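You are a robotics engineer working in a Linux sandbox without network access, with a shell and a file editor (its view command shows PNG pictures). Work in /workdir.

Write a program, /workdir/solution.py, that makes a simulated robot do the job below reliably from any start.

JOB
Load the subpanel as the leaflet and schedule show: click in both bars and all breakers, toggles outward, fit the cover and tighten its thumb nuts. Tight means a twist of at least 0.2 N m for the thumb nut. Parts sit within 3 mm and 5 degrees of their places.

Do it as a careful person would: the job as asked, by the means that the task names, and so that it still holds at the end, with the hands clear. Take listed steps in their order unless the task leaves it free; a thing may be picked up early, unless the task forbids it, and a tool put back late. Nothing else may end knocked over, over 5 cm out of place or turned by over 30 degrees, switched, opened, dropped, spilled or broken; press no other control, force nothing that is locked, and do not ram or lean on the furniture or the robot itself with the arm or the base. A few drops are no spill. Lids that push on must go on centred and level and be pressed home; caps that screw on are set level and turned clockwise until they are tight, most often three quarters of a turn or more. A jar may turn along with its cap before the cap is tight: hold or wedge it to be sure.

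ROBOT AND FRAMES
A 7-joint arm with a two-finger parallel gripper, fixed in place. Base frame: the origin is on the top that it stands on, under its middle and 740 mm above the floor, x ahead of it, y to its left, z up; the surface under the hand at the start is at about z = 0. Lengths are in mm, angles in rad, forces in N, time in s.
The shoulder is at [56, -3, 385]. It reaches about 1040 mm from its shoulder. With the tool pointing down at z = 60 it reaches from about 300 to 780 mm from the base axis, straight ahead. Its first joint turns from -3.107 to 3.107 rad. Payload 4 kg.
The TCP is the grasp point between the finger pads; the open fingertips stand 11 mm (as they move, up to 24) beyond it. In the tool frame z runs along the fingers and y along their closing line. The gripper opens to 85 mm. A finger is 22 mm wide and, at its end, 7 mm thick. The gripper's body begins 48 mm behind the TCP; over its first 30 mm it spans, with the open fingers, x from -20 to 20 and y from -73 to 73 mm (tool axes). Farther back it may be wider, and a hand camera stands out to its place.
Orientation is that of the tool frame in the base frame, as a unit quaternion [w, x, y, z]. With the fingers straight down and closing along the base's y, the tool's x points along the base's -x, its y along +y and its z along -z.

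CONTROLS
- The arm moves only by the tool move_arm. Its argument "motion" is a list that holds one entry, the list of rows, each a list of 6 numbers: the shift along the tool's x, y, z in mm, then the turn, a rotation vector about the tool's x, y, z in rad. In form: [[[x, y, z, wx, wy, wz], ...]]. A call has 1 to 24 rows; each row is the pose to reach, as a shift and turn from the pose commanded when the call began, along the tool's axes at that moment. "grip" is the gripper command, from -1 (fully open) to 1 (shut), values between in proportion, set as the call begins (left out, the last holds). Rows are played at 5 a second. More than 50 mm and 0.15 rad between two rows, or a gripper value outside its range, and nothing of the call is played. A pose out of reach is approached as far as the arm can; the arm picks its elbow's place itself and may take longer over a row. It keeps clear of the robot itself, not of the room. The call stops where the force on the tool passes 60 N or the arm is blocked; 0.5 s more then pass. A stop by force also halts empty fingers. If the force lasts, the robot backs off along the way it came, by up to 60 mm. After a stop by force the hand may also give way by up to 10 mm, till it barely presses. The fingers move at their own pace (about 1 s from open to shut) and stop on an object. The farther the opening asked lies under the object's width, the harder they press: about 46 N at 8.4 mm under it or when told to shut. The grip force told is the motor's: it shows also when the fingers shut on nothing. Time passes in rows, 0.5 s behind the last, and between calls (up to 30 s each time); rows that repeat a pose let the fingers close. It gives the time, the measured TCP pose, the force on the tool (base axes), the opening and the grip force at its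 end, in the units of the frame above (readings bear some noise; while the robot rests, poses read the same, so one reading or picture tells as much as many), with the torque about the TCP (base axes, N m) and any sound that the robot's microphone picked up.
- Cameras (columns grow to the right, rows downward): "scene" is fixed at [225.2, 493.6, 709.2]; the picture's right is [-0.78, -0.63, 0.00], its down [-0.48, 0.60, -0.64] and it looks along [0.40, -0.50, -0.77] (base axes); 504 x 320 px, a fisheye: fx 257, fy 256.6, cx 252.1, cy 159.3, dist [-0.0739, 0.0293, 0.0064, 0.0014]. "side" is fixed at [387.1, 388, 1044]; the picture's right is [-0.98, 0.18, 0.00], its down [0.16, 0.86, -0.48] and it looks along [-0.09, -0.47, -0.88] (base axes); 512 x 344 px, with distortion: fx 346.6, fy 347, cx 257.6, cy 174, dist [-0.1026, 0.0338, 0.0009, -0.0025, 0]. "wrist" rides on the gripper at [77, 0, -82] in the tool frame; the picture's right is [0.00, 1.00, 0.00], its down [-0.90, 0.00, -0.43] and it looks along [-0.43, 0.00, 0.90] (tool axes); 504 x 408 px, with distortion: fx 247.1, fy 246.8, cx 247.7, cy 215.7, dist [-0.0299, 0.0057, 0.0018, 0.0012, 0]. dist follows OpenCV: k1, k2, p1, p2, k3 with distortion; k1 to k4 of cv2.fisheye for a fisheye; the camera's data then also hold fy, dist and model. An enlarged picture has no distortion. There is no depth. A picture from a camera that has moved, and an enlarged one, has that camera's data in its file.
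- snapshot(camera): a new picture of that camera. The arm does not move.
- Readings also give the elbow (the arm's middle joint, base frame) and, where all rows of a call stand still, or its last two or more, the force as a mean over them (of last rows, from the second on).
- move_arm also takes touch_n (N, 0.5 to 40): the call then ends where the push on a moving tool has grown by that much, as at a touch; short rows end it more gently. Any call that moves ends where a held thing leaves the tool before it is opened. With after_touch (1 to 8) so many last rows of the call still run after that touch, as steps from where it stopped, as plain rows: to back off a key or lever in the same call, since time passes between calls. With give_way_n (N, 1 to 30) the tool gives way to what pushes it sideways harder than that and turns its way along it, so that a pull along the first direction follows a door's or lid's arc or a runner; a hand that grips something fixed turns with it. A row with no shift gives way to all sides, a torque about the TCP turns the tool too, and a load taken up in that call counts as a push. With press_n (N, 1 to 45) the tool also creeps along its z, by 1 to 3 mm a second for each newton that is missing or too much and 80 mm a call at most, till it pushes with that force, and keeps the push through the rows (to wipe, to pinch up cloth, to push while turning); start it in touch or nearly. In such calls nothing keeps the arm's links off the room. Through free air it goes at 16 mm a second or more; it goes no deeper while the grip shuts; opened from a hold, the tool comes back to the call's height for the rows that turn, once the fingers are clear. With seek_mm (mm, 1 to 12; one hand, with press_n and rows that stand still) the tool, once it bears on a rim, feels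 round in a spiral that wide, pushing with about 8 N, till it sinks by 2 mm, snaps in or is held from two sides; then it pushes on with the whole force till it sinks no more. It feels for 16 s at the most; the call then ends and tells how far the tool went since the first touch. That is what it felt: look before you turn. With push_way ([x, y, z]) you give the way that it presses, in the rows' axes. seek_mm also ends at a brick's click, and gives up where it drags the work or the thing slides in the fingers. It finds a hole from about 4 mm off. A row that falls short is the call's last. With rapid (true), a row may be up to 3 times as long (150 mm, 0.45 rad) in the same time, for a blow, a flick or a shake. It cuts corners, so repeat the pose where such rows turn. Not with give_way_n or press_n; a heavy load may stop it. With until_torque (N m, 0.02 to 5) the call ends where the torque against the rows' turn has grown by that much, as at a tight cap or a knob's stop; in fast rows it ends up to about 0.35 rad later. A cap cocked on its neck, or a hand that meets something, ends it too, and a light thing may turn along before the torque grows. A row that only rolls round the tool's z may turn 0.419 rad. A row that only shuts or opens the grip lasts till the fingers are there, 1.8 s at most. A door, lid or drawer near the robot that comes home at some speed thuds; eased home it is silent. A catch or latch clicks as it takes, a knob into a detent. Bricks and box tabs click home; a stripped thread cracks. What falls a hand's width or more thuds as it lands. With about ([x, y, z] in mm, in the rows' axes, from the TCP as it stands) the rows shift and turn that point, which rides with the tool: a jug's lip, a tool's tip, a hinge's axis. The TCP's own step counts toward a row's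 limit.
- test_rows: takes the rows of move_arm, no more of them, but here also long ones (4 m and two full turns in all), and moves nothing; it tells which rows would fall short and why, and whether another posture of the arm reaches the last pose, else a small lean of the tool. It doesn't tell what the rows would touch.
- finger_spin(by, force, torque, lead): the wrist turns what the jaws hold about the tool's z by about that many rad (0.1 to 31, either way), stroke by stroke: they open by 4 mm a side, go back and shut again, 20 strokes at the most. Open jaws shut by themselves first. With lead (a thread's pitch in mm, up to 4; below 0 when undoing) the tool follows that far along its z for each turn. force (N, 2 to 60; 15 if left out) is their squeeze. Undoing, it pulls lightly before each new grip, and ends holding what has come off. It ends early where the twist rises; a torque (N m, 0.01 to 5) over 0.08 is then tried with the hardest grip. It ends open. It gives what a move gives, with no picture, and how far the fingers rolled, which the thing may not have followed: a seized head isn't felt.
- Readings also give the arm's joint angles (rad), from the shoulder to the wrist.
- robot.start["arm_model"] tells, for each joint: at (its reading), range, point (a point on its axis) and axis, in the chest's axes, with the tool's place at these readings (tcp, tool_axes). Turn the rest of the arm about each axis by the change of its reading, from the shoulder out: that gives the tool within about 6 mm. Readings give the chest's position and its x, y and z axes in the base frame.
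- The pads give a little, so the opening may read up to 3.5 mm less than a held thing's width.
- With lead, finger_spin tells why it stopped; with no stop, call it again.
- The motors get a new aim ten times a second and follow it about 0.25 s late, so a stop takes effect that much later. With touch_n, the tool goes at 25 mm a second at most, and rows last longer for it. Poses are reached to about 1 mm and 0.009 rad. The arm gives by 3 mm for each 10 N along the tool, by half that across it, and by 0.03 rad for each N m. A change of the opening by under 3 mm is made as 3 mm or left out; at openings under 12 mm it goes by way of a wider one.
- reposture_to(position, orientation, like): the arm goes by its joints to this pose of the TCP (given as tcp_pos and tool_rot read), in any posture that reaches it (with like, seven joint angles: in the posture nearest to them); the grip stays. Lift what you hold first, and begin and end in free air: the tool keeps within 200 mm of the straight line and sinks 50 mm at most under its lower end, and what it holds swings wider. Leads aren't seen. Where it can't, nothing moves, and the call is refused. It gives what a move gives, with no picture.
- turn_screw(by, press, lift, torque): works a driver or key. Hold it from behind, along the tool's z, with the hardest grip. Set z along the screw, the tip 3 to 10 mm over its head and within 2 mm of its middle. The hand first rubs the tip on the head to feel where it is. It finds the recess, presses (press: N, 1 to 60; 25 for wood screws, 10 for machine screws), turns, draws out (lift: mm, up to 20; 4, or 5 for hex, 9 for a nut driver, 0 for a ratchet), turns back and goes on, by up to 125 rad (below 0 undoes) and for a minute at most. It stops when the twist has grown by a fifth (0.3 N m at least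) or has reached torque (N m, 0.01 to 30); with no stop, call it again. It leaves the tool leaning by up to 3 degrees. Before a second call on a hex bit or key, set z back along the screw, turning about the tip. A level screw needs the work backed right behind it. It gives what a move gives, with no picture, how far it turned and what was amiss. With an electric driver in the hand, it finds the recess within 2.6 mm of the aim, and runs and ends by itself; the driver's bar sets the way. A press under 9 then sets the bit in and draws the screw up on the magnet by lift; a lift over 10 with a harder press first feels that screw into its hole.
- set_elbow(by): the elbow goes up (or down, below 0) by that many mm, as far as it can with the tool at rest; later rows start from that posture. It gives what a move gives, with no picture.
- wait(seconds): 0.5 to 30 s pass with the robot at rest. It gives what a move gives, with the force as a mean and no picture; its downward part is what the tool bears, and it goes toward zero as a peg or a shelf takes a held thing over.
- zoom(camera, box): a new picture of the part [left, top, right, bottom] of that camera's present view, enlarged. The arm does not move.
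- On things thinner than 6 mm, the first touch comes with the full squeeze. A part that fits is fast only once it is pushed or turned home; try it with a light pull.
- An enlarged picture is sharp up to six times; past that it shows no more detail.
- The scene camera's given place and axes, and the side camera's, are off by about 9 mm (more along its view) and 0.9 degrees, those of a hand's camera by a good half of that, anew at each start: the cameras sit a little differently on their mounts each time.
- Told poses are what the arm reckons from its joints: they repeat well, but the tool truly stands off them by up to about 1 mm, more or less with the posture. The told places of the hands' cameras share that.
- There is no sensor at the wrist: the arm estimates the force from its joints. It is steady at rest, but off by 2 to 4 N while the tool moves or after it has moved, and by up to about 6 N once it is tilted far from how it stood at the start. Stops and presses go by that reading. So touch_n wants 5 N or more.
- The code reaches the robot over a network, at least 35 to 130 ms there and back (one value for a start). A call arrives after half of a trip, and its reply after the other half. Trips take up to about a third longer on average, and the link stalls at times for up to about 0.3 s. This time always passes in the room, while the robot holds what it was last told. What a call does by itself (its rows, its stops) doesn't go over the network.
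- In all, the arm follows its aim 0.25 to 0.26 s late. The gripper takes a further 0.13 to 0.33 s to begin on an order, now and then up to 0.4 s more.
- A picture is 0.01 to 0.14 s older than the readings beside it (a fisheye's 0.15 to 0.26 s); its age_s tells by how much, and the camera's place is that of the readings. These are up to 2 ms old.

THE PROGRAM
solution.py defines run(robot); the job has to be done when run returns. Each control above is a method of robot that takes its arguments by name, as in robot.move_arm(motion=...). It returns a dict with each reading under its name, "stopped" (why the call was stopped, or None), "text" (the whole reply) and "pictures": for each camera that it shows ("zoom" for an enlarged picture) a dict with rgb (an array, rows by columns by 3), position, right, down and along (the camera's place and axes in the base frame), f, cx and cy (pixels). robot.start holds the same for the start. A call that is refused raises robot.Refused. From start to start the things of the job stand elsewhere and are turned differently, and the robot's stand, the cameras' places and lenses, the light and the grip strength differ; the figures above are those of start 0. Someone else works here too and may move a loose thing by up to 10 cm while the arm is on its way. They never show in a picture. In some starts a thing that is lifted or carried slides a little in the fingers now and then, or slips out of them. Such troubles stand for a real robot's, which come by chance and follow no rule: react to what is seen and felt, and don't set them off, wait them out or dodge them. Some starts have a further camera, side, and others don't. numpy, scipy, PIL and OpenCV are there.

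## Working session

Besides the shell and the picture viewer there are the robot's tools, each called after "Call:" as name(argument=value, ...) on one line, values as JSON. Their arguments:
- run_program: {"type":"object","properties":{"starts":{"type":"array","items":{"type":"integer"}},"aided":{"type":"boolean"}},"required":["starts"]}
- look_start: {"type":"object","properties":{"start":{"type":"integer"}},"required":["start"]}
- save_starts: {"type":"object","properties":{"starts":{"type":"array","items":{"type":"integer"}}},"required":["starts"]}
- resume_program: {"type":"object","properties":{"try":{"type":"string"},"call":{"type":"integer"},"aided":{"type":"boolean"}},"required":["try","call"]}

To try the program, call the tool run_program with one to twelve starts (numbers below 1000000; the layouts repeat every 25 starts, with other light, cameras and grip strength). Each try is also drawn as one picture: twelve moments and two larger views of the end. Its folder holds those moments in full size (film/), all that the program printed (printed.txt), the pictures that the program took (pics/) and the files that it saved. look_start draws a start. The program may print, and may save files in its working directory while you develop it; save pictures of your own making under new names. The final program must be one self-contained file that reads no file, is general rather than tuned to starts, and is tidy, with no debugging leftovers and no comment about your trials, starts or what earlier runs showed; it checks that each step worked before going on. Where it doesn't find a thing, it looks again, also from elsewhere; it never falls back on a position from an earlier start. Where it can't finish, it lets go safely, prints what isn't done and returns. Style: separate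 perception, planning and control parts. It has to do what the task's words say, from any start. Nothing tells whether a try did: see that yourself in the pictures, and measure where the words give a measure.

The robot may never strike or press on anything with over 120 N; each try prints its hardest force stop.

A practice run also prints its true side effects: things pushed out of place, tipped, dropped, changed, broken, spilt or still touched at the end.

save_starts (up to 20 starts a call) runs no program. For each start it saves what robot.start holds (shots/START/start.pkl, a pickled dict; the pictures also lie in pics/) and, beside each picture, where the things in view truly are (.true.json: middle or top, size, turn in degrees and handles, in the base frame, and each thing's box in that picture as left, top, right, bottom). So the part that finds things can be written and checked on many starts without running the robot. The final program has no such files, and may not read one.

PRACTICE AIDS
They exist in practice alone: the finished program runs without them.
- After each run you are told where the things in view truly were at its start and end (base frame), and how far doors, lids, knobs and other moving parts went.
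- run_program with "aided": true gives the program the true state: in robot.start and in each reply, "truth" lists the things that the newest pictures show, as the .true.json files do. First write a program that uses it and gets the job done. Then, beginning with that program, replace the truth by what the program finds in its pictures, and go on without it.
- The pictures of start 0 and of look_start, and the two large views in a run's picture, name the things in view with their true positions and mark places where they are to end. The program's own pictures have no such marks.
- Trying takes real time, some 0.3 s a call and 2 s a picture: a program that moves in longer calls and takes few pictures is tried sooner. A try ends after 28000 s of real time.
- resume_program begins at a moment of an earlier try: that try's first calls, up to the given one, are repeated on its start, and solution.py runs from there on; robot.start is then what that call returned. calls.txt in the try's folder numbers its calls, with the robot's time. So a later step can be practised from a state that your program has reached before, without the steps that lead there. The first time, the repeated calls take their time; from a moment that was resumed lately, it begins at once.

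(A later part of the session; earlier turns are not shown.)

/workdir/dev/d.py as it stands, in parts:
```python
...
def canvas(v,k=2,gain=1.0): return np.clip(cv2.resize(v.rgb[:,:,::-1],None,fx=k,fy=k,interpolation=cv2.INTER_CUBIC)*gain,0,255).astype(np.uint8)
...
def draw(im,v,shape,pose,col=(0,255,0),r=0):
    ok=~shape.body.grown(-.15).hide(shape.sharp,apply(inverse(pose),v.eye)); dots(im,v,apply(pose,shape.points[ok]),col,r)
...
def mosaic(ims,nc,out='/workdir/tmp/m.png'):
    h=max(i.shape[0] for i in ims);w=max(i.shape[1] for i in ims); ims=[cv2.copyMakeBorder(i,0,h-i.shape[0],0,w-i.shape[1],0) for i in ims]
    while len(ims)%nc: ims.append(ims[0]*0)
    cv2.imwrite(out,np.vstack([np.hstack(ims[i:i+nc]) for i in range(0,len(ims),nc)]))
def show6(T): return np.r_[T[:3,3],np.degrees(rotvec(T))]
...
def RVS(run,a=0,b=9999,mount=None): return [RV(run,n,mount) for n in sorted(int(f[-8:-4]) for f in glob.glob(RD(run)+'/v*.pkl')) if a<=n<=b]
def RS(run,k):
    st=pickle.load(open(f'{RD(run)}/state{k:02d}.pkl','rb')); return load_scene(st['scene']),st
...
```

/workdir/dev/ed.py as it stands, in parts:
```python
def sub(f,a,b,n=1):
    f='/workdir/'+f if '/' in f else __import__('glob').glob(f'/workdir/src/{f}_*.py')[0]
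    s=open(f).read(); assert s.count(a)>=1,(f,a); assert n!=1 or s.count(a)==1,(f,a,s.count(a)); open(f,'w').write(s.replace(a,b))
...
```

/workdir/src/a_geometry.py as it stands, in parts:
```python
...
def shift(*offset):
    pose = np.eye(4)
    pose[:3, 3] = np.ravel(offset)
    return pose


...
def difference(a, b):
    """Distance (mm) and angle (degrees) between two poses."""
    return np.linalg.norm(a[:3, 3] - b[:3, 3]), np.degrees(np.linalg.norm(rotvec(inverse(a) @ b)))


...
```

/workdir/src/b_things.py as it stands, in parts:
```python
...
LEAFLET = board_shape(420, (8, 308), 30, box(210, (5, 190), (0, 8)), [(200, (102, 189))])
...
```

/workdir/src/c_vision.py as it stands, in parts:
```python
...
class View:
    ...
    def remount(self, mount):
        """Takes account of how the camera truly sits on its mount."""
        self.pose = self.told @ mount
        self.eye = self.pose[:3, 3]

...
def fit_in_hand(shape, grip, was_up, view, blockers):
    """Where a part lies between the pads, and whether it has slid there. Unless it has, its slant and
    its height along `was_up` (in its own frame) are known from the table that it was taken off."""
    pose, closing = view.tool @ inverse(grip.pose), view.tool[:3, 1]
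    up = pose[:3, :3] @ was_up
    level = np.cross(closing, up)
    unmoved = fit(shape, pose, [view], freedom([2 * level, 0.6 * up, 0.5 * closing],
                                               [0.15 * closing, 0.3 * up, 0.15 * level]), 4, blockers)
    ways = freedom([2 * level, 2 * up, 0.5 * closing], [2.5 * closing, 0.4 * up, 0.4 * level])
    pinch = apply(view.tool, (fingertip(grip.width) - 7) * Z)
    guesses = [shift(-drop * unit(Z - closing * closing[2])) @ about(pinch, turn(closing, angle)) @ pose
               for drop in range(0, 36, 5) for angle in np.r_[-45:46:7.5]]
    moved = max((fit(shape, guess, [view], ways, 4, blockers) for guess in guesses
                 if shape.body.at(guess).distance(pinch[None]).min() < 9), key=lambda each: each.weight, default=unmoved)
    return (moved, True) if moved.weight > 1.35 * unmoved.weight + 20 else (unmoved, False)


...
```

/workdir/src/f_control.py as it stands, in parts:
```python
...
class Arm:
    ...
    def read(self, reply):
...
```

```bash
cd /workdir && cat src/g_job.py; cat dev/harness.py dev/tail.py dev/cfg.py dev/lg.sh dev/ed.py dev/build.py
```

```text
# ======================================================================================
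# Control: looking round
# ======================================================================================

class Scout:
    """Takes the hand clear of everything from pose to pose, and the camera to what must be seen."""
    TALL = STAND + box(2000, 2000, (0, 325))        # nothing on the worktop is higher
    BEHIND = box(670, (180, 540), (0, 320))         # where the boards stand, in the panel's frame

    def __init__(self, arm):
        self.arm, self.scene, self.part = arm, None, None       # `part` is the one in hand

    def obstacles(self):
        unseen = Boxes() if len(self.scene.boards) == 2 else self.BEHIND.at(self.scene.panel)
        return self.scene.solids(without=self.part) + unseen

    def route(self, goal, obstacles=None):
        body = hand(int(round(self.arm.opening)))
        if self.arm.held:
            body += self.part.model.shape.body.at(inverse(self.arm.held.pose))
        return plan_route(self.arm.tool, goal, body, self.obstacles() if obstacles is None else obstacles)

    def go(self, goal, obstacles=None):
        self.arm.follow(self.route(goal, obstacles))

    def go_to_first(self, goals, obstacles=None):
        """Takes the hand to the first of these poses that it can get to, and tells which that is."""
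        for k, goal in enumerate(goals[:10]):
            try:
                route = self.route(goal, obstacles)
            except Setback:
                continue
            self.arm.follow(route)
            return k
        raise Setback('the hand cannot get there')

    def go_to_see(self, points, distance, sides=FROM_ABOVE, without=None):
        self.go_to_first(lookouts(points, sides, distance, self.arm.tool, int(round(self.arm.opening)),
                                  self.obstacles(), self.scene.solids(without=without)))

    def survey(self):
        """Finds the panel, the boards and the parts."""
        arm, views = self.arm, []
        arm.slide(shift(max(0, 395 - arm.tool[2, 3]) * Z) @ arm.tool @ twist(arm.joints[6] / 3 * Z), 45)
        for distance in (480, 580):
            for swing in np.linspace(-105, 93, 7)[::-1 if arm.tool[1, 3] > 0 else 1]:
                self.go(overlook(swing, distance), self.TALL)
                views.append(arm.look())
            self.scene = Scene(table_shade(views))
            if any(self.measure_panel(guess, views) for guess in self.scene.panel_guesses(views)[:2]):
                break
        else:
            raise Setback('the panel is not to be seen')
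        self.scene.find_boards(views)
        views += self.tour()
        self.scene.find_boards(views)
        self.scene.search(views, *self.scene.region(), MODELS)

    def measure_panel(self, guess, views):
        """Looks at the panel from four sides, which also tells how the camera sits on its mount."""
        arm, corners, close = self.arm, PANEL_HULL.at(guess).corners(), []
        above, low = overlook(bearing(guess[:3, 3] - SHOULDER)), STAND + box(2000, 2000, (0, 150))
        self.go(above, self.TALL)
        for roll in (-2.2, -0.8, 0.8, 2.2):
            self.go_to_first(lookouts(corners, FROM_ABOVE, 370, arm.tool, int(FULL_OPENING), low, roll=roll), low)
            close.append(arm.look(corners))
        self.go(above, low)
        mount, found = max((calibrate(PANEL, guess @ turn(Z, yaw), close) for yaw in (0, 180)),
                           key=lambda result: result[1].score)
        if found.score < 0.4:
            return False
        self.scene.panel, arm.mount = found.pose, mount
        for view in views:
            view.remount(mount)
        return True

    def tour(self, sides=FROM_ABOVE):
        """Pictures of the whole worktop."""
        spots = [(-200, -170), (-460, -170), (-450, 170), (-170, 200), (170, 200), (430, 170), (430, -170), (200, -170)]
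        spots = apply(self.scene.panel, np.pad(spots, ((0, 0), (0, 1))))
        views = []
        for spot in spots[::-1 if np.argmin(np.linalg.norm(spots - self.arm.tool[:3, 3], axis=1)) > 3 else 1]:
            with suppress(Setback):
                self.go_to_see(spot + 90 * CUBE * (X + Y) + 10 * Z, 340, sides)
                views.append(self.arm.look())
        return views

    def inspect(self, part):
        """Looks closely at a part and round it; returns what lies there now, if anything."""
        corners, middle = part.body.corners(), part.middle
        self.go_to_see(corners, 380 if part.model is PLATE else 260, without=part)
        views = [self.arm.look(), self.arm.look(corners, 25)]
        now = self.update(views, middle)
        if now and now.model in BARS:
            for side in (1, -1):
                if now.screws < 0.8:
                    with suppress(Setback):
                        self.go_to_see(now.body.corners(), 240, facing(side * now.pose[:3, 2]), without=now)
                        views.append(self.arm.look(now.body.corners()))
                        self.scene.track(views[1:])
        return now

    def update(self, views, spot, reach=130):
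        self.scene.track(views)
        self.scene.search(views, spot - reach, spot + reach, MODELS[1:], thorough=True)
        near = [part for part in self.scene.loose if np.linalg.norm((part.middle - spot)[:2]) < 30]
        return max(near, key=lambda part: part.score, default=None)

    def find(self, kind):
        """A loose part of this kind that a close look has just borne out."""
        for attempt in range(3):
            passed = []
            while candidates := [part for part in self.scene.candidates(kind)
                                 if all(np.linalg.norm(part.middle - spot) > 20 for spot in passed)]:
                part = min(candidates, key=lambda each: 6 * each.misfits.get(kind, 1) + self.effort(each))
                passed.append(part.middle)
                part = self.inspect(part)
                if part and part.kind is kind and part.grain < SHARP:
                    return part
            views = self.tour([(slanted(25, heading(120 * attempt)), 0.0)] + [(way, 1 + cost) for way, cost in FROM_ABOVE])
            self.scene.track(views)
            self.scene.search(views, *self.scene.region(), MODELS, thorough=attempt > 0)
        raise Missing(f'no {kind.name} is to be seen')

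    def effort(self, part):
        return min(grip_costs(part.pose, part.model.grips, self.scene.solids(without=part)).min(), 5) - 2 * part.score


# ======================================================================================
# Control: the job
# ======================================================================================

class Job(Scout):
    ATTEMPTS = 8
    ABOVE = {ONE_POLE: 76, TWO_POLE: 76, LONG: 45, SHORT: 45, PLATE: 32, KNOB: 42}     # hovering over the place
    NUDGES = [(0, 0), (0, -0.8), (0, 0.8), (0.8, 0), (-0.8, 0), (1.3, -1.3), (-1.3, -1.3), (1.3, 1.3), (-1.3, 1.3)]

    def __init__(self, arm):
        super().__init__(arm)
        self.view = None        # the last picture of the part in hand
        self.failed = []        # poses of the tool at which a grip did not work

    def fill(self, place):
        """Brings a part of the right kind to its place and makes it fast, with several attempts."""
        for _ in range(self.ATTEMPTS):
            try:
                self.bring(self.find(place.kind), place)
                return
            except Missing:
                raise
            except Setback as setback:
                print(f'{place.kind.name}, {place.where}: {setback}; trying again')
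                self.recover(setback)
        raise Setback(f'the {place.kind.name} would not go to its place')

    def bring(self, part, place):
        for _ in range(5):
            transfer = Transfer(self.scene, part, place)
            self.pick_up(part, transfer)
            target, is_place = self.carry(transfer)
            if is_place:
                return self.install(place, target)
            self.set_down(target)
        raise Setback('it could not be turned the right way')

    def pick_up(self, part, transfer):
        grips = transfer.grips(part.pose)
        if not grips:
            raise Setback('there is no room for the fingers')
        grips.sort(key=lambda grip: sum(max(difference(part.pose @ grip.pose, tool)) < 12 for tool in self.failed))
        self.take(part, grips)
        self.arm.slide(shift(20 * Z) @ self.arm.aim, 10)

    def take(self, part, grips, in_panel=False):
        """Closes the fingers on a part, with the first of these grips that the hand can get to."""
        arm = self.arm
        arm.set_fingers(grips[0].opening(in_panel))
        grip = grips[self.go_to_first([part.pose @ grip.pose @ shift(-APPROACH * Z) for grip in grips])]
        arm.set_fingers(grip.opening(in_panel))
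        self.failed.append(part.pose @ grip.pose)
        view = arm.look(part.body.corners())
        found = fit(part.model.shape, part.pose, [view], NEARLY_FLAT, 5, self.scene.solids(without=part))
        if found.score < 0.3:
            raise Setback('it is no longer where it was')
        part.pose = found.pose
        tool = part.pose @ grip.pose
        arm.slide(tool @ shift(-APPROACH * Z))
        if arm.slide(tool, 5.0, touch_n=12) and difference(tool, arm.tool)[0] > 2:
            arm.back_off()
            raise Setback('the fingers met something')
        arm.settle(tool, 0.8)
        arm.set_fingers(0)
        if not -4 < arm.opening - grip.width < 3:
            arm.set_fingers(grip.opening(in_panel))
            arm.back_off()
            raise Setback('the fingers did not close on it as they should')
        self.failed.pop()
        taken = inverse(part.pose) @ arm.tool
        self.part, arm.held = part, replace(grip, pose=shift(taken[:3, 3] - grip.pose[:3, 3]) @ grip.pose)

    def carry(self, transfer):
        """Takes the part to hover over its next stop; returns that, and whether it is the part's place."""
        for _ in range(4):
            targets = transfer.targets(self.arm.held)
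            target, is_place = targets[self.go_to_first(
                [shift((self.ABOVE[self.part.model] if is_place else 25) * Z) @ target @ self.arm.held.pose
                 for target, is_place in targets])]
            if self.check_hold(target):
                return target, is_place
        raise Setback('it keeps sliding in the fingers')

    def check_hold(self, target):
        """Measures how the part lies in the fingers, in a picture that also shows where it is to go.
        Tells whether it has stayed put; if not, this grip no longer serves to fit it."""
        arm, part, shape = self.arm, self.part, self.part.model.shape
        corners = shape.body.corners()
        self.view = arm.look(np.vstack([apply(arm.tool @ inverse(arm.held.pose), corners), apply(target, corners)]), 45)
        found, slid = fit_in_hand(shape, arm.held, part.pose[2, :3], self.view, self.scene.solids(without=part))
        if found.score < 0.25:
            raise Setback('it cannot be made out in the fingers')
        arm.held.pose = inverse(found.pose) @ self.view.tool
        arm.held.firm &= not slid
        return not slid

    def set_down(self, target):
        tool = target @ self.arm.held.pose
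        self.arm.slide(shift(max(self.arm.tool[2, 3] - tool[2, 3], 3) * Z) @ tool)
        self.arm.touch(shift(-5 * Z) @ tool, 8)
        self.part.pose = target
        self.let_go()

    def let_go(self, in_panel=False):
        self.arm.ease()
        self.arm.set_fingers(self.arm.held.opening(in_panel))
        self.part = None
        self.arm.back_off()

    def install(self, place, target):
        arm, part, scene = self.arm, self.part, self.scene
        reference = LOADED if part.model in (PLATE, KNOB) else PANEL
        hiding = solid(part.model.shape.body.at(arm.tool @ inverse(arm.held.pose)),
                       *(each.body for each in scene.fitted if reference is PANEL or each.model not in BREAKERS))
        panel = fit(reference, scene.panel, [self.view], ALMOST_FIXED, 2.5, hiding).pose
        seen = panel @ inverse(scene.panel) @ target
        if part.model is PLATE:
            self.seat_cover(seen)
        elif part.model is KNOB:
            self.screw_on(seen)
        else:
            self.click_in(seen, panel)
        part.pose = target
        scene.loose.remove(part)
        scene.fitted.append(part)
        scene.move_panel(panel)
        self.let_go(in_panel=True)

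    def lower(self, target, clear, home, axes):
        """Lowers the part from `clear` mm above its place, a little aside each time, and yields
        whenever it has come within `home` mm of it."""
        arm, seat = self.arm, target @ self.arm.held.pose
        for nudge in self.NUDGES:
            aside = axes[:3, :2] @ nudge
            arm.settle(shift(aside + clear * Z) @ seat)
            arm.touch(shift(aside - 2 * Z) @ seat)
            if arm.tool[2, 3] - seat[2, 3] < home:
                yield seat
            arm.ease()
            arm.slide(shift((seat[2, 3] + clear - arm.aim[2, 3]) * Z) @ arm.aim)
        arm.slide(shift(self.ABOVE[self.part.model] * Z) @ seat)
        raise Setback('it does not go in')

    def click_in(self, target, panel):
        arm, snaps = self.arm, self.arm.snaps
        seat = shift(-1.5 * panel[:3, 1] * (self.part.model in BREAKERS)) @ target @ arm.held.pose
        arm.slide(shift(self.ABOVE[self.part.model] * Z) @ seat)
        if arm.slide(shift(9 * Z) @ seat, 5.0, touch_n=10):
            arm.slide(shift(self.ABOVE[self.part.model] * Z) @ seat)
            raise Setback('something is in its way')
        for _ in self.lower(target, 7, 3, panel):
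            if self.press_home(snaps):
                return

    def press_home(self, snaps):
        """Presses ever harder until a snap is heard beyond so many; tells whether one was."""
        for force in (32, 45):
            if self.arm.snaps == snaps:
                self.arm.press(force)
        return self.arm.snaps > snaps

    def reseat(self):
        """Presses the fitted parts home again, the nearest first, while one is known to have come loose."""
        arm, here = self.arm, self.arm.tool[:3, 3]
        for part in sorted(self.scene.fitted[:-1], key=lambda each: np.linalg.norm(each.middle - here)):
            if not arm.pops:
                return
            grips = [grip for grip in part.model.grips if grip.firm]
            costs = grip_costs(part.pose, grips, self.scene.solids(without=part), True)[0]
            self.take(part, [grips[k] for k in np.argsort(costs)], in_panel=True)
            arm.pops -= self.press_home(arm.snaps)
            self.let_go(in_panel=True)
        arm.pops = 0

    def seat_cover(self, target):
        for _ in self.lower(target, 22, 2, target):
            return self.arm.press(12)

    def screw_on(self, target):
        arm = self.arm
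        seat = next(self.lower(target, 19, 10, target))
        nut = frame((arm.tool @ inverse(arm.held.pose))[:3, 3], X, Z)
        height = arm.tool[2, 3] - seat[2, 3]
        grip, length = plan_strokes(nut, self.obstacles())
        part = self.part
        self.let_go()
        for stroke in range(int(9 * 360 / length)):
            start = shift(-min(height, stroke * length / 360) * Z) @ nut
            if stroke:
                arm.play(self.stroke(start, grip, length, 0))
            else:
                self.go(start @ grip.pose @ shift(-APPROACH * Z))
            arm.settle(start @ grip.pose)
            arm.set_fingers(0)
            self.part, arm.held = part, grip
            if self.twist(start, grip, length):
                return
            arm.set_fingers(grip.opening())
        raise Setback('the nut does not get tight')

    @staticmethod
    def stroke(nut, grip, start, end):
        angles = np.linspace(start, end, int(abs(end - start) / 7.5) + 2)
        return [nut @ shift(-angle / 360 * Z) @ turn(Z, -angle) @ grip.pose for angle in angles[1:]]

    def twist(self, nut, grip, length):
        """One clockwise stroke; tells whether the nut is tight."""
        arm, angle = self.arm, 0
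        while angle < length - 3 and arm.play(self.stroke(nut, grip, angle, length), until_torque=0.3):
            angle = max(angle, -bearing((inverse(nut) @ arm.tool @ inverse(grip.pose))[:3, 0] @ turn(Z, -10)[:3, :3].T) % 360 - 10)
            twists = []
            for _ in range(5):
                arm.play(self.stroke(nut, grip, angle, angle + 2.5) * 3)
                angle += 2.5
                twists.append(arm.torque[2] + np.cross(arm.tool[:3, 3] - nut[:3, 3], arm.force)[2])
                if sum(twist > 0.32 for twist in twists) >= 2:
                    return True
        return False

    def recover(self, setback):
        arm, part = self.arm, self.part
        if isinstance(setback, Slipped):
            spot = arm.tool[:3, 3] * (X + Y)
            arm.set_fingers(FULL_OPENING)
            self.scene.loose.remove(part)
            self.part = None
            self.go_to_see(spot + 60 * CUBE * (X + Y) + 10 * Z, 330)
            self.update([arm.look()], spot, 250)
        elif arm.held:
            transfer = Transfer(self.scene, part, None)
            self.set_down(self.carry(transfer)[0])

    def stand_clear(self):
        self.go(overlook(np.clip(bearing(self.arm.tool[:3, 3] - SHOULDER), -90, 90)))


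def run(robot):
    job, todo = Job(Arm(robot)), list(PLACES)
    try:
        job.survey()
        while todo:
            job.fill(todo[0])
            job.reseat()
            todo.pop(0)
    except Setback as setback:
        print(f'Stopped: {setback}. Not done:', '; '.join(f'{place.kind.name} ({place.where})' for place in todo))
    job.stand_clear()
CFG = {}
exec(open('/workdir/dev/cfg.py').read())
_run = run
DEV = dict(calls=0, t=0.0, pic=0, depth=0)
def s6(T): return np.r_[T[:3, 3], np.degrees(rotvec(T))].round(1)
def log(*a): LOG.write(f"{DEV['calls']:4d} {DEV['t']:6.0f} " + ' '.join(str(x) for x in a) + '\n')
class Spy:
    def __init__(s, robot): s._r = robot; s.start = robot.start; s.Refused = robot.Refused
    def __getattr__(s, name):
        f = getattr(s._r, name)
        def call(**kw):
            try: r = f(**kw)
            except s.Refused as e: log('REFUSED', name, e); raise
            DEV['calls'] += 1; DEV['t'] = r.get('time', DEV['t'])
            if 'truth' in r: DEV['truth'] = r['truth']
            if 'tcp_pos' in r and name not in ('snapshot', 'zoom'):
                extra = [l[:170] for l in r['text'].split('\n') if not l.startswith(('time', 'tcp_pos', 'tool_rot', 'ft_force', 'torque', 'opening', 'finger_force', 'joint', 'elbow', 'chest', 'mean f'))]
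                extra = [l.replace('out of reach, approached as far as the arm can:','OOR').replace("the force on the tool changed by as much as was asked; the commanded pose now lies on the row's line, as far along as the tool got", 'touch') for l in extra]
                o = {k: (np.round(v, 2) if k != 'push_way' else '') for k, v in kw.items() if k != 'motion'}
                log('   .', name if name != 'move_arm' else len(kw['motion'][0]), *[f'{k}={v}' for k, v in o.items()], 'p', np.array(r['tcp_pos']), 'F', np.array(r['ft_force']), 'Tz', r['torque'][2], 'op', r['opening'], 'q', np.array(r['joint angles']).round(1), 'el', round(r['elbow'][2]), *extra)
            return r
        return call
def pack(p): return dict(model=MODELS.index(p.model), pose=p.pose, score=p.score, misfits={KINDS.index(k): v for k, v in p.misfits.items()}, grain=p.grain, screws=p.screws)
def unpack(d): return Part(MODELS[d['model']], d['pose'], d['score'], {KINDS[k]: v for k, v in d['misfits'].items()}, d['grain'], d['screws'])
def dump_scene(sc):
    return sc and dict(table=sc.table, panel=sc.panel, boards={(0 if k is LEAFLET else 1): v for k, v in sc.boards.items()}, loose=[pack(p) for p in sc.loose], fitted=[pack(p) for p in sc.fitted])
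def load_scene(d):
    sc = Scene(d['table']); sc.panel = d['panel']; sc.boards = {(LEAFLET, SCHEDULE_BOARD)[k]: v for k, v in d['boards'].items()}
    sc.loose = [unpack(p) for p in d['loose']]; sc.fitted = [unpack(p) for p in d['fitted']]; return sc
def desc(p, sc=None):
    if p is None: return 'None'
    up = 'xyz'[abs(p.pose[2, :3]).argmax()]; up = ('+' if p.pose[2, 'xyz'.index(up)] > 0 else '-') + up
    m = sorted(p.misfits.values())
    return f"<{p.kind.name[:9]} {p.middle.round().astype(int)} {up} s={p.score:.2f} g={p.grain:.1f}" + (f" mis={m[0]:.2f}/{m[1]:.2f}" if len(m) > 1 else f" scr={p.screws:.1f}" if p.model in BARS else '') + '>'
def wrap(cls, name, before=None, after=None):
    f = getattr(cls, name)
    def g(self, *a, **k):
        if before: log(name, before(self, *a, **k))
        t = time.process_time(); r = f(self, *a, **k)
        if after: log(name, '->', after(self, r, *a, **k), f'cpu={time.process_time() - t:.1f}')
        return r
    setattr(cls, name, g)
def install_spies():
    global fit
    view0 = Arm.view
    def view(self, picture):
        v = view0(self, picture); n = DEV['calls']; v.n = n
        d = {k: x for k, x in picture.items() if k != 'rgb'}; job = DEV.get('job')
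        d.update(jpg=cv2.imencode('.jpg', picture['rgb'][:, :, ::-1], [cv2.IMWRITE_JPEG_QUALITY, 96, cv2.IMWRITE_JPEG_SAMPLING_FACTOR, cv2.IMWRITE_JPEG_SAMPLING_FACTOR_444])[1], told=v.told, opening=self.opening, mount=self.mount, truth=DEV.get('truth'),
                 held=self.held and (self.held.pose, self.held.width), scene=job and dump_scene(job.scene), part=job and job.part and pack(job.part), step=DEV.get('step'))
        pickle.dump(d, open(f'v{n:04d}.pkl', 'wb')); log('   pic', 'zoom' if 'dist' not in picture else 'wide'); return v
    Arm.view = view
    fit0 = fit
    def fit(shape, pose, views, ways, reach, blockers=Boxes()):
        r = fit0(shape, pose, views, ways, reach, blockers); who = sys._getframe(1).f_code.co_name
        if who not in ('judge', 'fit_in_hand', 'calibrate', 'find_boards', '<listcomp>', '<genexpr>'): log('   fit', who, f's={r.score:.2f} seen={r.seen:.2f}', s6(inverse(pose) @ r.pose))
        return r
    global fit_in_hand
    fih = fit_in_hand
    def fit_in_hand(shape, grip, up, view, blockers):
        r, slid = fih(shape, grip, up, view, blockers); pose = view.tool @ inverse(grip.pose)
        log('   in_hand', f's={r.score:.2f} seen={r.seen:.2f} w={r.weight:.0f}', s6(shift(-shape.middle) @ inverse(pose) @ r.pose @ shift(shape.middle)), 'SLID' * slid); return r, slid
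    def save(self, place):
        k = PLACES.index(place); DEV['step'] = k
        pickle.dump(dict(scene=dump_scene(self.scene), mount=self.arm.mount, offs=self.arm.camera_offsets, lens=self.arm.lens_picture, calls=DEV['calls']), open(f'state{k:02d}.pkl', 'wb'))
        if k >= CFG.get('stop', 99): raise Missing('dev stop')
        return f'===== {k} {place.kind.name} {place.where}'
    wrap(Job, 'fill', save)
    wrap(Scout, 'survey', None, lambda s, r: f'{len(s.scene.boards)} boards\n' + '\n'.join(desc(p) for p in s.scene.loose))
    wrap(Scout, 'measure_panel', None, lambda s, r, *a: (r, s6(s.arm.mount), r and s6(s.scene.panel)))
    wrap(Scout, 'inspect', lambda s, p: desc(p), lambda s, r, p: desc(r))
    wrap(Scout, 'tour', lambda s, *a: '')
    wrap(Scene, 'track', None, lambda s, r, v: 'gone ' + ' '.join(desc(p) for p in r))
    wrap(Scene, 'search', None, lambda s, r, *a, **k: len(s.loose))
    tilt = lambda T: round(np.degrees(np.arccos(np.clip(-T[2, 2], -1, 1))))
    wrap(Job, 'pick_up', lambda s, p, *a: desc(p), lambda s, r, *a: f'w={s.arm.held.width:.0f} tilt={tilt(s.arm.tool)}')
    wrap(Job, 'carry', None, lambda s, r, *a: f'place={r[1]} tilt={tilt(s.arm.tool)}')
    for n in ('set_down', 'install', 'recover'): wrap(Job, n, lambda s, *a: '')
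    wrap(Job, 'let_go', lambda s, *a, **k: f'snaps={s.arm.snaps} pops={s.arm.pops}')
    err0 = Setback.__init__
    def err(self, *a):
        if a and a[0] != 'no clear route': log('SETBACK', *a)
        else: log('   noroute')
        err0(self, *a)
    Setback.__init__ = err
def run(robot):
    global LOG
    globals()['print'] = lambda *a: (log('PRINT', *a), sys.stdout.write(' '.join(map(str, a))[:CFG.get('cut', 150)] + '\n'))
    LOG = open('log.txt', 'w', buffering=1); install_spies(); t0 = time.time()
    init0 = Job.__init__
    def init(self, arm): init0(self, arm); DEV['job'] = self; arm.lens_picture = robot.start['pictures']['wrist']
    Job.__init__ = init
    if 'resume' in CFG:
        folder, k = CFG['resume']; st = pickle.load(open(f'/workdir/runs/{folder}/state{k:02d}.pkl', 'rb')); DEV['calls'] = st['calls']
        robot.start['pictures'] = {'wrist': st['lens']}
        def survey(self): self.scene = load_scene(st['scene']); self.arm.mount = st['mount']; self.arm.camera_offsets = st['offs']
        Scout.survey = survey
        fill0 = Job.fill; Job.fill = lambda self, place: fill0(self, place) if PLACES.index(place) >= k else None
    if 'skip' in CFG:
        fill1 = Job.fill; Job.fill = lambda self, place: fill1(self, place) if PLACES.index(place) not in CFG['skip'] else None
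    try: _run(Spy(robot))
    except Exception: log(traceback.format_exc()); print('CRASH', traceback.format_exc()[-500:])
    print(f"step {DEV.get('step')} t={DEV['t']:.0f} real={time.time() - t0:.0f}")
# ---------------- development harness ----------------
import sys, time, pickle, os, traceback, glob
np.set_printoptions(precision=2, suppress=True, linewidth=220)
exec(open('/workdir/dev/harness.py').read())
CFG=dict(stop=5)
#!/bin/bash
# usage: lg.sh run [from_call] [to_call] [all]
f=$(ls -d /workdir/runs/$1* | head -1)/log.txt
awk -v a=${2:-0} -v b=${3:-99999} '/^ *[0-9]+ +[0-9]+ /{n=$1} n>=a && n<=b' $f | grep -v " pic " | if [ -z "$4" ]; then grep -v "^ *[0-9]* *[0-9]*    \. \|track -> gone  cpu\|search ->"; else cat; fi | sed 's/  */ /g' | cut -c1-${W:-190}
def sub(f,a,b,n=1):
    f='/workdir/'+f if '/' in f else __import__('glob').glob(f'/workdir/src/{f}_*.py')[0]
    s=open(f).read(); assert s.count(a)>=1,(f,a); assert n!=1 or s.count(a)==1,(f,a,s.count(a)); open(f,'w').write(s.replace(a,b))
def between(f,a,b,new):
    f='/workdir/'+f if '/' in f else __import__('glob').glob(f'/workdir/src/{f}_*.py')[0]
    s=open(f).read(); assert s.count(a)==1,(a,s.count(a)); i=s.index(a); j=s.index(b,i+1) if b else len(s); open(f,'w').write(s[:i]+new+s[j:])
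import glob,sys
def source(upto='z'):
    return ''.join(open(f).read() for f in sorted(glob.glob('/workdir/src/?_*.py')) if f.split('/')[-1][0]<=upto)
def load(g,upto='z'):
    for f in sorted(glob.glob('/workdir/src/?_*.py')):
        if f.split('/')[-1][0]<=upto: exec(compile(open(f).read(),f,'exec'),g)
if __name__=='__main__':
    s=source().rstrip()+'\n'
    if len(sys.argv)>1: s+='\n\n'+open(sys.argv[1]).read()
    open('/workdir/solution.py','w').write(s); compile(s,'solution.py','exec'); print(len(s.split('\n')),'lines')
```

```bash
cd /workdir && cat > /tmp/e.py <<'EOF'
exec(open('/workdir/dev/ed.py').read())
sub('c',"""    return (moved, True) if moved.weight > 1.35 * unmoved.weight + 20 else (unmoved, False)
""","""    distance, angle = difference(moved.pose @ shift(shape.middle), unmoved.pose @ shift(shape.middle))
    slid = moved.weight > 1.35 * unmoved.weight + 20 and (distance > 1.5 or angle > 3)
    return moved if slid else unmoved, slid
""")
EOF
python /tmp/e.py; echo "CFG=dict()" > dev/cfg.py; python dev/build.py dev/tail.py; cat dev/d.py; cat dev/v_hold.py
```

```text
1889 lines
import sys,pickle,glob,json,time; sys.path.insert(0,'/workdir/dev')
import build; build.load(globals())
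from layouts import things as truth_things
np.set_printoptions(precision=2,suppress=True,linewidth=200)
STARTS=sorted(int(d.split('/')[-1]) for d in glob.glob('/workdir/data/*'))
def LV(f,mount=np.eye(4)):
    p=pickle.load(open(f if f.endswith('.pkl') else f+'.pkl','rb')); T=np.eye(4); T[:3,:3]=p['rot'];T[:3,3]=p['tcp']
    v=View(p,frame(p['position'],np.array(p['right']),p['along']),p['opening'],mount); v.read=T; return v
def views(s,pat,mount=np.eye(4)): return [LV(f,mount) for f in sorted(glob.glob(f'/workdir/data/{s}/{pat}.pkl'))]
def true_pose(s,name):
    t=[t for t in truth_things(s) if t['name']==name][0]; return shift(*t['centre'][:2],0)@turn(Z,t['yaw'])
def canvas(v,k=2,gain=1.0): return np.clip(cv2.resize(v.rgb[:,:,::-1],None,fx=k,fy=k,interpolation=cv2.INTER_CUBIC)*gain,0,255).astype(np.uint8)
def dots(im,v,P,col=(0,255,0),r=0):
    k=im.shape[1]/v.size[0]
    for u,w in np.round((v.project(P)+.5)*k-.5).astype(int):
        if 0<=u<im.shape[1] and 0<=w<im.shape[0]: im[max(w-r,0):w+r+1,max(u-r,0):u+r+1]=col
def draw(im,v,shape,pose,col=(0,255,0),r=0):
    ok=~shape.body.grown(-.15).hide(shape.sharp,apply(inverse(pose),v.eye)); dots(im,v,apply(pose,shape.points[ok]),col,r)
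def wire(im,v,B,col=(0,255,255)):
    C=B.corners().reshape(-1,8,3)
    for c in C:
        for i in range(8):
            for b in (1,2,4):
                if not i&b: dots(im,v,np.linspace(c[i],c[i|b],int(np.linalg.norm(c[i]-c[i|b])*2)+2),col)
def mosaic(ims,nc,out='/workdir/tmp/m.png'):
    h=max(i.shape[0] for i in ims);w=max(i.shape[1] for i in ims); ims=[cv2.copyMakeBorder(i,0,h-i.shape[0],0,w-i.shape[1],0) for i in ims]
    while len(ims)%nc: ims.append(ims[0]*0)
    cv2.imwrite(out,np.vstack([np.hstack(ims[i:i+nc]) for i in range(0,len(ims),nc)]))
def show6(T): return np.r_[T[:3,3],np.degrees(rotvec(T))]
def unpack(d): return d and Part(MODELS[d['model']], d['pose'], d['score'], {KINDS[k]: v for k, v in d['misfits'].items()}, d['grain'], d['screws'])
def load_scene(d):
    if not d: return None
    sc = Scene(d['table']); sc.panel = d['panel']; sc.boards = {(LEAFLET, SCHEDULE_BOARD)[k]: v for k, v in d['boards'].items()}
    sc.loose = [unpack(p) for p in d['loose']]; sc.fitted = [unpack(p) for p in d['fitted']]; return sc
def RD(run): return glob.glob(f'/workdir/runs/{run}*')[0]
def RV(run,n,mount=None):
    p=pickle.load(open(f'{RD(run)}/v{n:04d}.pkl','rb')); p['rgb']=cv2.imdecode(p['jpg'],1)[:,:,::-1].copy()
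    v=View(p,p['told'],p['opening'],p['mount'] if mount is None else mount); v.d=p; v.n=n; v.scene=load_scene(p['scene']); v.part=unpack(p['part']); return v
def RVS(run,a=0,b=9999,mount=None): return [RV(run,n,mount) for n in sorted(int(f[-8:-4]) for f in glob.glob(RD(run)+'/v*.pkl')) if a<=n<=b]
def RS(run,k):
    st=pickle.load(open(f'{RD(run)}/state{k:02d}.pkl','rb')); return load_scene(st['scene']),st
def desc(p):
    if p is None: return 'None'
    up = 'xyz'[abs(p.pose[2, :3]).argmax()]; up = ('+' if p.pose[2, 'xyz'.index(up)] > 0 else '-') + up
    m = sorted(p.misfits.values())
    return f"<{p.kind.name[:9]} {p.middle.round().astype(int)} {up} s={p.score:.2f} g={p.grain:.1f}" + (f" mis={m[0]:.2f}/{m[1]:.2f}" if len(m) > 1 else f" scr={p.screws:.1f}" if p.model in BARS else '') + '>'
def overlay(v,sc,k=2,gain=1.0):
    im=canvas(v,k,gain)
    for p in sc.loose+sc.fitted: draw(im,v,p.model.shape,p.pose,(0,255,0) if p in sc.loose else (255,255,0))
    return im
from d import *
run=sys.argv[1]; ims=[]
for n in map(int,sys.argv[2:]):
    v=RV(run,n); im=canvas(v,1.5,1.5); sh=v.part.model.shape; g=Grip(*v.d['held'])
    f,_=fit_in_hand(sh,g,v.part.pose[2,:3],v,Boxes()); draw(im,v,sh,v.tool@inverse(g.pose),(0,0,255)); draw(im,v,sh,f.pose)
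    t=[t for t in v.d['truth'] if np.linalg.norm(np.array(t.get('centre',[0,0,0]))-apply(f.pose,sh.middle))<40] if v.d['truth'] else []
    print(n,apply(v.tool@inverse(g.pose),sh.middle),apply(f.pose,sh.middle),round(np.degrees(np.arccos(f.pose[2,2])),1),[(x['centre'],x['tilt']) for x in t])
    cv2.putText(im,str(n),(4,16),0,.6,(0,0,255),2); ims.append(im)
mosaic(ims,2)
```

Call:
run_program(starts=[2,8,0,1], aided=true)

```text
start 2: the program ran to its end; ended at 143 s after 68 calls; force stops 0; side effects: sub neutral is still touched; picture: runs/025_start2/film.png
truly, at the start (base frame, mm): subpanel middle [298.0, 144.0, 42.0], turned -90.0 degrees; panel cover middle [240.0, -202.0, 9.0], turned -90.0 degrees; neutral bar middle [422.0, -106.0, 7.0], turned -152.0 degrees; ground bar middle [655.0, -95.0, 7.0], turned 84.0 degrees; dryer breaker middle [474.0, 482.0, 34.0], turned -68.0 degrees; fifteen amp breaker middle [209.0, 475.0, 34.0], turned 69.0 degrees; ground fault breaker middle [144.0, 355.0, 12.0], turned 124.0 degrees; fifteen amp breaker middle [28.0, 397.0, 12.0], turned -43.0 degrees; fifteen amp breaker middle [91.0, 592.0, 12.0], turned 44.0 degrees; ground fault breaker middle [473.0, 587.0, 12.0], turned -84.0 degrees; twenty amp breaker middle [312.0, 452.0, 12.0], turned 11.0 degrees; arc fault breaker middle [294.0, 351.0, 12.0], turned -102.0 degrees; twenty amp breaker middle [378.0, 555.0, 12.0], turned -79.0 degrees; range breaker middle [408.0, 694.0, 25.0], turned -19.0 degrees; arc fault breaker middle [438.0, 360.0, 12.0], turned 149.0 degrees; twenty amp breaker middle [197.0, 616.0, 12.0], turned -33.0 degrees
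truly, at the end (base frame, mm): subpanel middle [298.0, 144.0, 42.0], turned -90.0 degrees; panel cover middle [240.0, -202.0, 9.0], turned -90.0 degrees; neutral bar middle [461.0, -95.0, 96.0], turned 61.0 degrees; ground bar middle [655.0, -95.0, 7.0], turned 84.0 degrees; dryer breaker middle [474.0, 482.0, 34.0], turned -68.0 degrees; fifteen amp breaker middle [209.0, 475.0, 34.0], turned 69.0 degrees; ground fault breaker middle [144.0, 355.0, 12.0], turned 124.0 degrees; fifteen amp breaker middle [28.0, 397.0, 12.0], turned -43.0 degrees; fifteen amp breaker middle [91.0, 592.0, 12.0], turned 44.0 degrees; ground fault breaker middle [473.0, 587.0, 12.0], turned -84.0 degrees; twenty amp breaker middle [312.0, 452.0, 12.0], turned 11.0 degrees; arc fault breaker middle [294.0, 351.0, 12.0], turned -102.0 degrees; twenty amp breaker middle [378.0, 555.0, 12.0], turned -79.0 degrees; range breaker middle [408.0, 694.0, 25.0], turned -19.0 degrees; arc fault breaker middle [438.0, 360.0, 12.0], turned 149.0 degrees; twenty amp breaker middle [197.0, 616.0, 12.0], turned -33.0 degrees
CRASH ng>", line 39, in g
  File "solution.py", line 1715, in carry
    if self.check_hold(target):
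       ~~~~~~~~~~~~~~~^^^^^^^^
  File "solution.py
step 0 t=143 real=135

start 8: the program ran to its end; ended at 103 s after 50 calls; force stops 0; side effects: none; picture: runs/025_start8/film.png
truly, at the start (base frame, mm): subpanel middle [310.0, 100.0, 42.0], turned -90.0 degrees; panel cover middle [254.0, -234.0, 9.0], turned -92.0 degrees; neutral bar middle [469.0, -1.0, 7.0], turned 7.0 degrees; ground bar middle [503.0, -310.0, 7.0], turned -79.0 degrees; dryer breaker middle [370.0, 407.0, 25.0], turned -4.0 degrees; fifteen amp breaker middle [284.0, 457.0, 34.0], turned -88.0 degrees; ground fault breaker middle [96.0, 306.0, 12.0], turned -78.0 degrees; fifteen amp breaker middle [240.0, 633.0, 12.0], turned -148.0 degrees; fifteen amp breaker middle [200.0, 503.0, 12.0], turned -44.0 degrees; ground fault breaker middle [462.0, 301.0, 12.0], turned 42.0 degrees; twenty amp breaker middle [486.0, 587.0, 12.0], turned -151.0 degrees; arc fault breaker middle [88.0, 418.0, 12.0], turned -173.0 degrees; twenty amp breaker middle [350.0, 561.0, 12.0], turned -99.0 degrees; range breaker middle [491.0, 477.0, 25.0], turned 100.0 degrees; arc fault breaker middle [212.0, 317.0, 12.0], turned 119.0 degrees; twenty amp breaker middle [360.0, 286.0, 12.0], turned 33.0 degrees
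truly, at the end (base frame, mm): subpanel middle [310.0, 100.0, 42.0], turned -90.0 degrees; panel cover middle [254.0, -234.0, 9.0], turned -92.0 degrees; neutral bar middle [469.0, -1.0, 7.0], turned 7.0 degrees; ground bar middle [503.0, -310.0, 7.0], turned -79.0 degrees; dryer breaker middle [370.0, 407.0, 25.0], turned -4.0 degrees; fifteen amp breaker middle [284.0, 457.0, 34.0], turned -88.0 degrees; ground fault breaker middle [96.0, 306.0, 12.0], turned -78.0 degrees; fifteen amp breaker middle [240.0, 633.0, 12.0], turned -148.0 degrees; fifteen amp breaker middle [200.0, 503.0, 12.0], turned -44.0 degrees; ground fault breaker middle [462.0, 301.0, 12.0], turned 42.0 degrees; twenty amp breaker middle [486.0, 587.0, 12.0], turned -151.0 degrees; arc fault breaker middle [88.0, 418.0, 12.0], turned -173.0 degrees; twenty amp breaker middle [350.0, 561.0, 12.0], turned -99.0 degrees; range breaker middle [491.0, 477.0, 25.0], turned 100.0 degrees; arc fault breaker middle [212.0, 317.0, 12.0], turned 119.0 degrees; twenty amp breaker middle [360.0, 286.0, 12.0], turned 33.0 degrees
neutral bar, left holder: the hand cannot get there; trying again
neutral bar, left holder: the hand cannot get there; trying again
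neutral bar, left holder: the hand cannot get there; trying again
neutral bar, left holder: the hand cannot get there; trying again
neutral bar, left holder: the hand cannot get there; trying again
neutral bar, left holder: the hand cannot get there; trying again
neutral bar, left holder: the hand cannot get there; trying again
neutral bar, left holder: the hand cannot get there; trying again
Stopped: the neutral bar would not go to its place. Not done: neutral bar (left holder); ground bar (right holder); dryer breaker (left column, place 
step 0 t=103 real=102

start 0: the program ran to its end; ended at 136 s after 67 calls; force stops 0; side effects: sub neutral is still touched; picture: runs/025_start0/film.png
truly, at the start (base frame, mm): subpanel middle [189.0, -269.0, 42.0], turned -134.0 degrees; panel cover middle [-114.0, -476.0, 9.0], turned -161.0 degrees; neutral bar middle [151.0, -709.0, 7.0], turned -55.0 degrees; ground bar middle [150.0, -606.0, 9.0], turned -62.0 degrees; dryer breaker middle [521.0, -146.0, 25.0], turned -44.0 degrees; fifteen amp breaker middle [222.0, 45.0, 12.0], turned -141.0 degrees; ground fault breaker middle [167.0, -35.0, 34.0], turned -137.0 degrees; fifteen amp breaker middle [666.0, -42.0, 12.0], turned -61.0 degrees; fifteen amp breaker middle [456.0, -41.0, 12.0], turned 80.0 degrees; ground fault breaker middle [439.0, -201.0, 12.0], turned -20.0 degrees; twenty amp breaker middle [518.0, 168.0, 12.0], turned 100.0 degrees; arc fault breaker middle [592.0, 98.0, 12.0], turned 166.0 degrees; twenty amp breaker middle [414.0, 47.0, 12.0], turned -48.0 degrees; range breaker middle [551.0, 1.0, 25.0], turned -46.0 degrees; arc fault breaker middle [217.0, 169.0, 12.0], turned -138.0 degrees; twenty amp breaker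 middle [326.0, -86.0, 12.0], turned 126.0 degrees
truly, at the end (base frame, mm): subpanel middle [189.0, -269.0, 42.0], turned -134.0 degrees; panel cover middle [-114.0, -476.0, 9.0], turned -161.0 degrees; neutral bar middle [122.0, -511.0, 94.0], turned -180.0 degrees; ground bar middle [150.0, -606.0, 9.0], turned -62.0 degrees; dryer breaker middle [521.0, -146.0, 25.0], turned -44.0 degrees; fifteen amp breaker middle [222.0, 45.0, 12.0], turned -141.0 degrees; ground fault breaker middle [167.0, -35.0, 34.0], turned -137.0 degrees; fifteen amp breaker middle [666.0, -42.0, 12.0], turned -61.0 degrees; fifteen amp breaker middle [456.0, -41.0, 12.0], turned 80.0 degrees; ground fault breaker middle [439.0, -201.0, 12.0], turned -20.0 degrees; twenty amp breaker middle [518.0, 168.0, 12.0], turned 100.0 degrees; arc fault breaker middle [592.0, 98.0, 12.0], turned 166.0 degrees; twenty amp breaker middle [414.0, 47.0, 12.0], turned -48.0 degrees; range breaker middle [551.0, 1.0, 25.0], turned -46.0 degrees; arc fault breaker middle [217.0, 169.0, 12.0], turned -138.0 degrees; twenty amp breaker middle [326.0, -86.0, 12.0], turned 126.0 degrees
CRASH ng>", line 39, in g
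  File "solution.py", line 1715, in carry
    if self.check_hold(target):
       ~~~~~~~~~~~~~~~^^^^^^^^
  File "solution.py
step 0 t=136 real=134

start 1: the program ran to its end; ended at 146 s after 67 calls; force stops 0; side effects: sub neutral is still touched; picture: runs/025_start1/film.png
truly, at the start (base frame, mm): subpanel middle [283.0, 60.0, 42.0], turned -91.0 degrees; panel cover middle [187.0, -303.0, 9.0], turned -116.0 degrees; neutral bar middle [472.0, -81.0, 7.0], turned 0.0 degrees; ground bar middle [672.0, -261.0, 7.0], turned 152.0 degrees; dryer breaker middle [309.0, 483.0, 25.0], turned 42.0 degrees; fifteen amp breaker middle [363.0, 352.0, 12.0], turned 92.0 degrees; ground fault breaker middle [81.0, 314.0, 12.0], turned 136.0 degrees; fifteen amp breaker middle [492.0, 176.0, 12.0], turned -88.0 degrees; fifteen amp breaker middle [186.0, 522.0, 12.0], turned 74.0 degrees; ground fault breaker middle [480.0, 373.0, 12.0], turned 79.0 degrees; twenty amp breaker middle [468.0, 268.0, 12.0], turned 9.0 degrees; arc fault breaker middle [224.0, 362.0, 12.0], turned -45.0 degrees; twenty amp breaker middle [432.0, 500.0, 12.0], turned 106.0 degrees; range breaker middle [324.0, 592.0, 25.0], turned -22.0 degrees; arc fault breaker middle [228.0, 258.0, 12.0], turned 9.0 degrees; twenty amp breaker middle [488.0, 61.0, 12.0], turned 138.0 degrees
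truly, at the end (base frame, mm): subpanel middle [283.0, 60.0, 42.0], turned -91.0 degrees; panel cover middle [187.0, -303.0, 9.0], turned -116.0 degrees; neutral bar middle [107.0, 422.0, 95.0], turned 60.0 degrees; ground bar middle [672.0, -261.0, 7.0], turned 152.0 degrees; dryer breaker middle [309.0, 483.0, 25.0], turned 42.0 degrees; fifteen amp breaker middle [363.0, 352.0, 12.0], turned 92.0 degrees; ground fault breaker middle [81.0, 314.0, 12.0], turned 136.0 degrees; fifteen amp breaker middle [492.0, 176.0, 12.0], turned -88.0 degrees; fifteen amp breaker middle [186.0, 522.0, 12.0], turned 74.0 degrees; ground fault breaker middle [480.0, 373.0, 12.0], turned 79.0 degrees; twenty amp breaker middle [468.0, 268.0, 12.0], turned 9.0 degrees; arc fault breaker middle [224.0, 362.0, 12.0], turned -45.0 degrees; twenty amp breaker middle [432.0, 500.0, 12.0], turned 106.0 degrees; range breaker middle [324.0, 592.0, 25.0], turned -22.0 degrees; arc fault breaker middle [228.0, 258.0, 12.0], turned 9.0 degrees; twenty amp breaker middle [488.0, 61.0, 12.0], turned 138.0 degrees
CRASH ng>", line 39, in g
  File "solution.py", line 1715, in carry
    if self.check_hold(target):
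       ~~~~~~~~~~~~~~~^^^^^^^^
  File "solution.py
step 0 t=146 real=141
```

```bash
cd /workdir && tail -25 runs/025_start2/log.txt | cut -c1-200; dev/lg.sh 025_start8 | grep -v "^<" | head -30
```

```text
    ~~~~~~~~~~^^^^^^^^^^^^^^^^^^^^^^^^^^^^^^
  File "solution.py", line 1667, in bring
    target, is_place = self.carry(transfer)
                       ~~~~~~~~~~^^^^^^^^^^
  File "<string>", line 39, in g
  File "solution.py", line 1715, in carry
    if self.check_hold(target):
       ~~~~~~~~~~~~~~~^^^^^^^^
  File "solution.py", line 1725, in check_hold
    found, slid = fit_in_hand(shape, arm.held, part.pose[2, :3], self.view, self.scene.solids(without=part))
                  ~~~~~~~~~~~^^^^^^^^^^^^^^^^^^^^^^^^^^^^^^^^^^^^^^^^^^^^^^^^^^^^^^^^^^^^^^^^^^^^^^^^^^^^^^^
  File "<string>", line 62, in fit_in_hand
TypeError: can't multiply sequence by non-int of type 'numpy.bool'

  68    143 PRINT CRASH ng>", line 39, in g
  File "solution.py", line 1715, in carry
    if self.check_hold(target):
       ~~~~~~~~~~~~~~~^^^^^^^^
  File "solution.py", line 1725, in check_hold
    found, slid = fit_in_hand(shape, arm.held, part.pose[2, :3], self.view, self.scene.solids(without=part))
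                  ~~~~~~~~~~~^^^^^^^^^^^^^^^^^^^^^^^^^^^^^^^^^^^^^^^^^^^^^^^^^^^^^^^^^^^^^^^^^^^^^^^^^^^^^^^
  File "<string>", line 62, in fit_in_hand
TypeError: can't multiply sequence by non-int of type 'numpy.bool'

  68    143 PRINT step 0 t=143 real=135
 29 51 measure_panel -> (True, array([-0.9, -0.4, 1. , -0.3, 0. , -0.4]), array([310.7, 99.6, 0. , 0. , 0. , -90. ])) cpu=1.9
 29 51 tour 
 49 88 survey -> 1 boards
 49 88 fill ===== 0 neutral bar left holder
 49 88 inspect <neutral b [469 -2 7] -x s=0.69 g=1.4 scr=0.0>
 49 88 SETBACK the hand cannot get there
 49 88 PRINT neutral bar, left holder: the hand cannot get there; trying again
 49 88 recover 
 49 88 inspect <neutral b [469 -2 7] -x s=0.69 g=1.4 scr=0.0>
 49 88 SETBACK the hand cannot get there
 49 88 PRINT neutral bar, left holder: the hand cannot get there; trying again
 49 88 recover 
 49 88 inspect <neutral b [469 -2 7] -x s=0.69 g=1.4 scr=0.0>
 49 88 SETBACK the hand cannot get there
 49 88 PRINT neutral bar, left holder: the hand cannot get there; trying again
 49 88 recover 
 49 88 inspect <neutral b [469 -2 7] -x s=0.69 g=1.4 scr=0.0>
 49 88 SETBACK the hand cannot get there
 49 88 PRINT neutral bar, left holder: the hand cannot get there; trying again
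 49 88 recover 
 49 88 inspect <neutral b [469 -2 7] -x s=0.69 g=1.4 scr=0.0>
 49 88 SETBACK the hand cannot get there
 49 88 PRINT neutral bar, left holder: the hand cannot get there; trying again
 49 88 recover 
 49 88 inspect <neutral b [469 -2 7] -x s=0.69 g=1.4 scr=0.0>
 49 88 SETBACK the hand cannot get there
 49 88 PRINT neutral bar, left holder: the hand cannot get there; trying again
 49 88 recover 
 49 88 inspect <neutral b [469 -2 7] -x s=0.69 g=1.4 scr=0.0>
 49 88 SETBACK the hand cannot get there
```

```bash
cd /workdir && sed -i "s/'SLID' \* slid/'SLID' * bool(slid)/" dev/harness.py && cat > dev/t_b.py <<'EOF'
from d import *
run=sys.argv[1]
vs=[v for v in RVS(run,0,int(sys.argv[2])) if 'dist' in v.d]
sc,st=RS(run,0)
for v in vs: v.remount(st['mount'])
print([v.n for v in vs], {('L' if k is LEAFLET else 'S'):show6(p) for k,p in sc.boards.items()})
ims=[]
for v in vs:
    im=canvas(v,0.7)
    for sh,p in sc.boards.items(): draw(im,v,sh,p)
    cv2.putText(im,str(v.n),(4,16),0,.6,(0,0,255),2); ims.append(im)
mosaic(ims,4)
EOF
python dev/t_b.py 025_start8 49
```

```text
[0, 3, 5, 7, 9, 11, 13, 16, 32, 35, 37, 40, 42, 44, 47, 49] {'L': array([529.78,  99.5 ,   0.  ,  -0.  ,  -0.  , -90.08])}
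```

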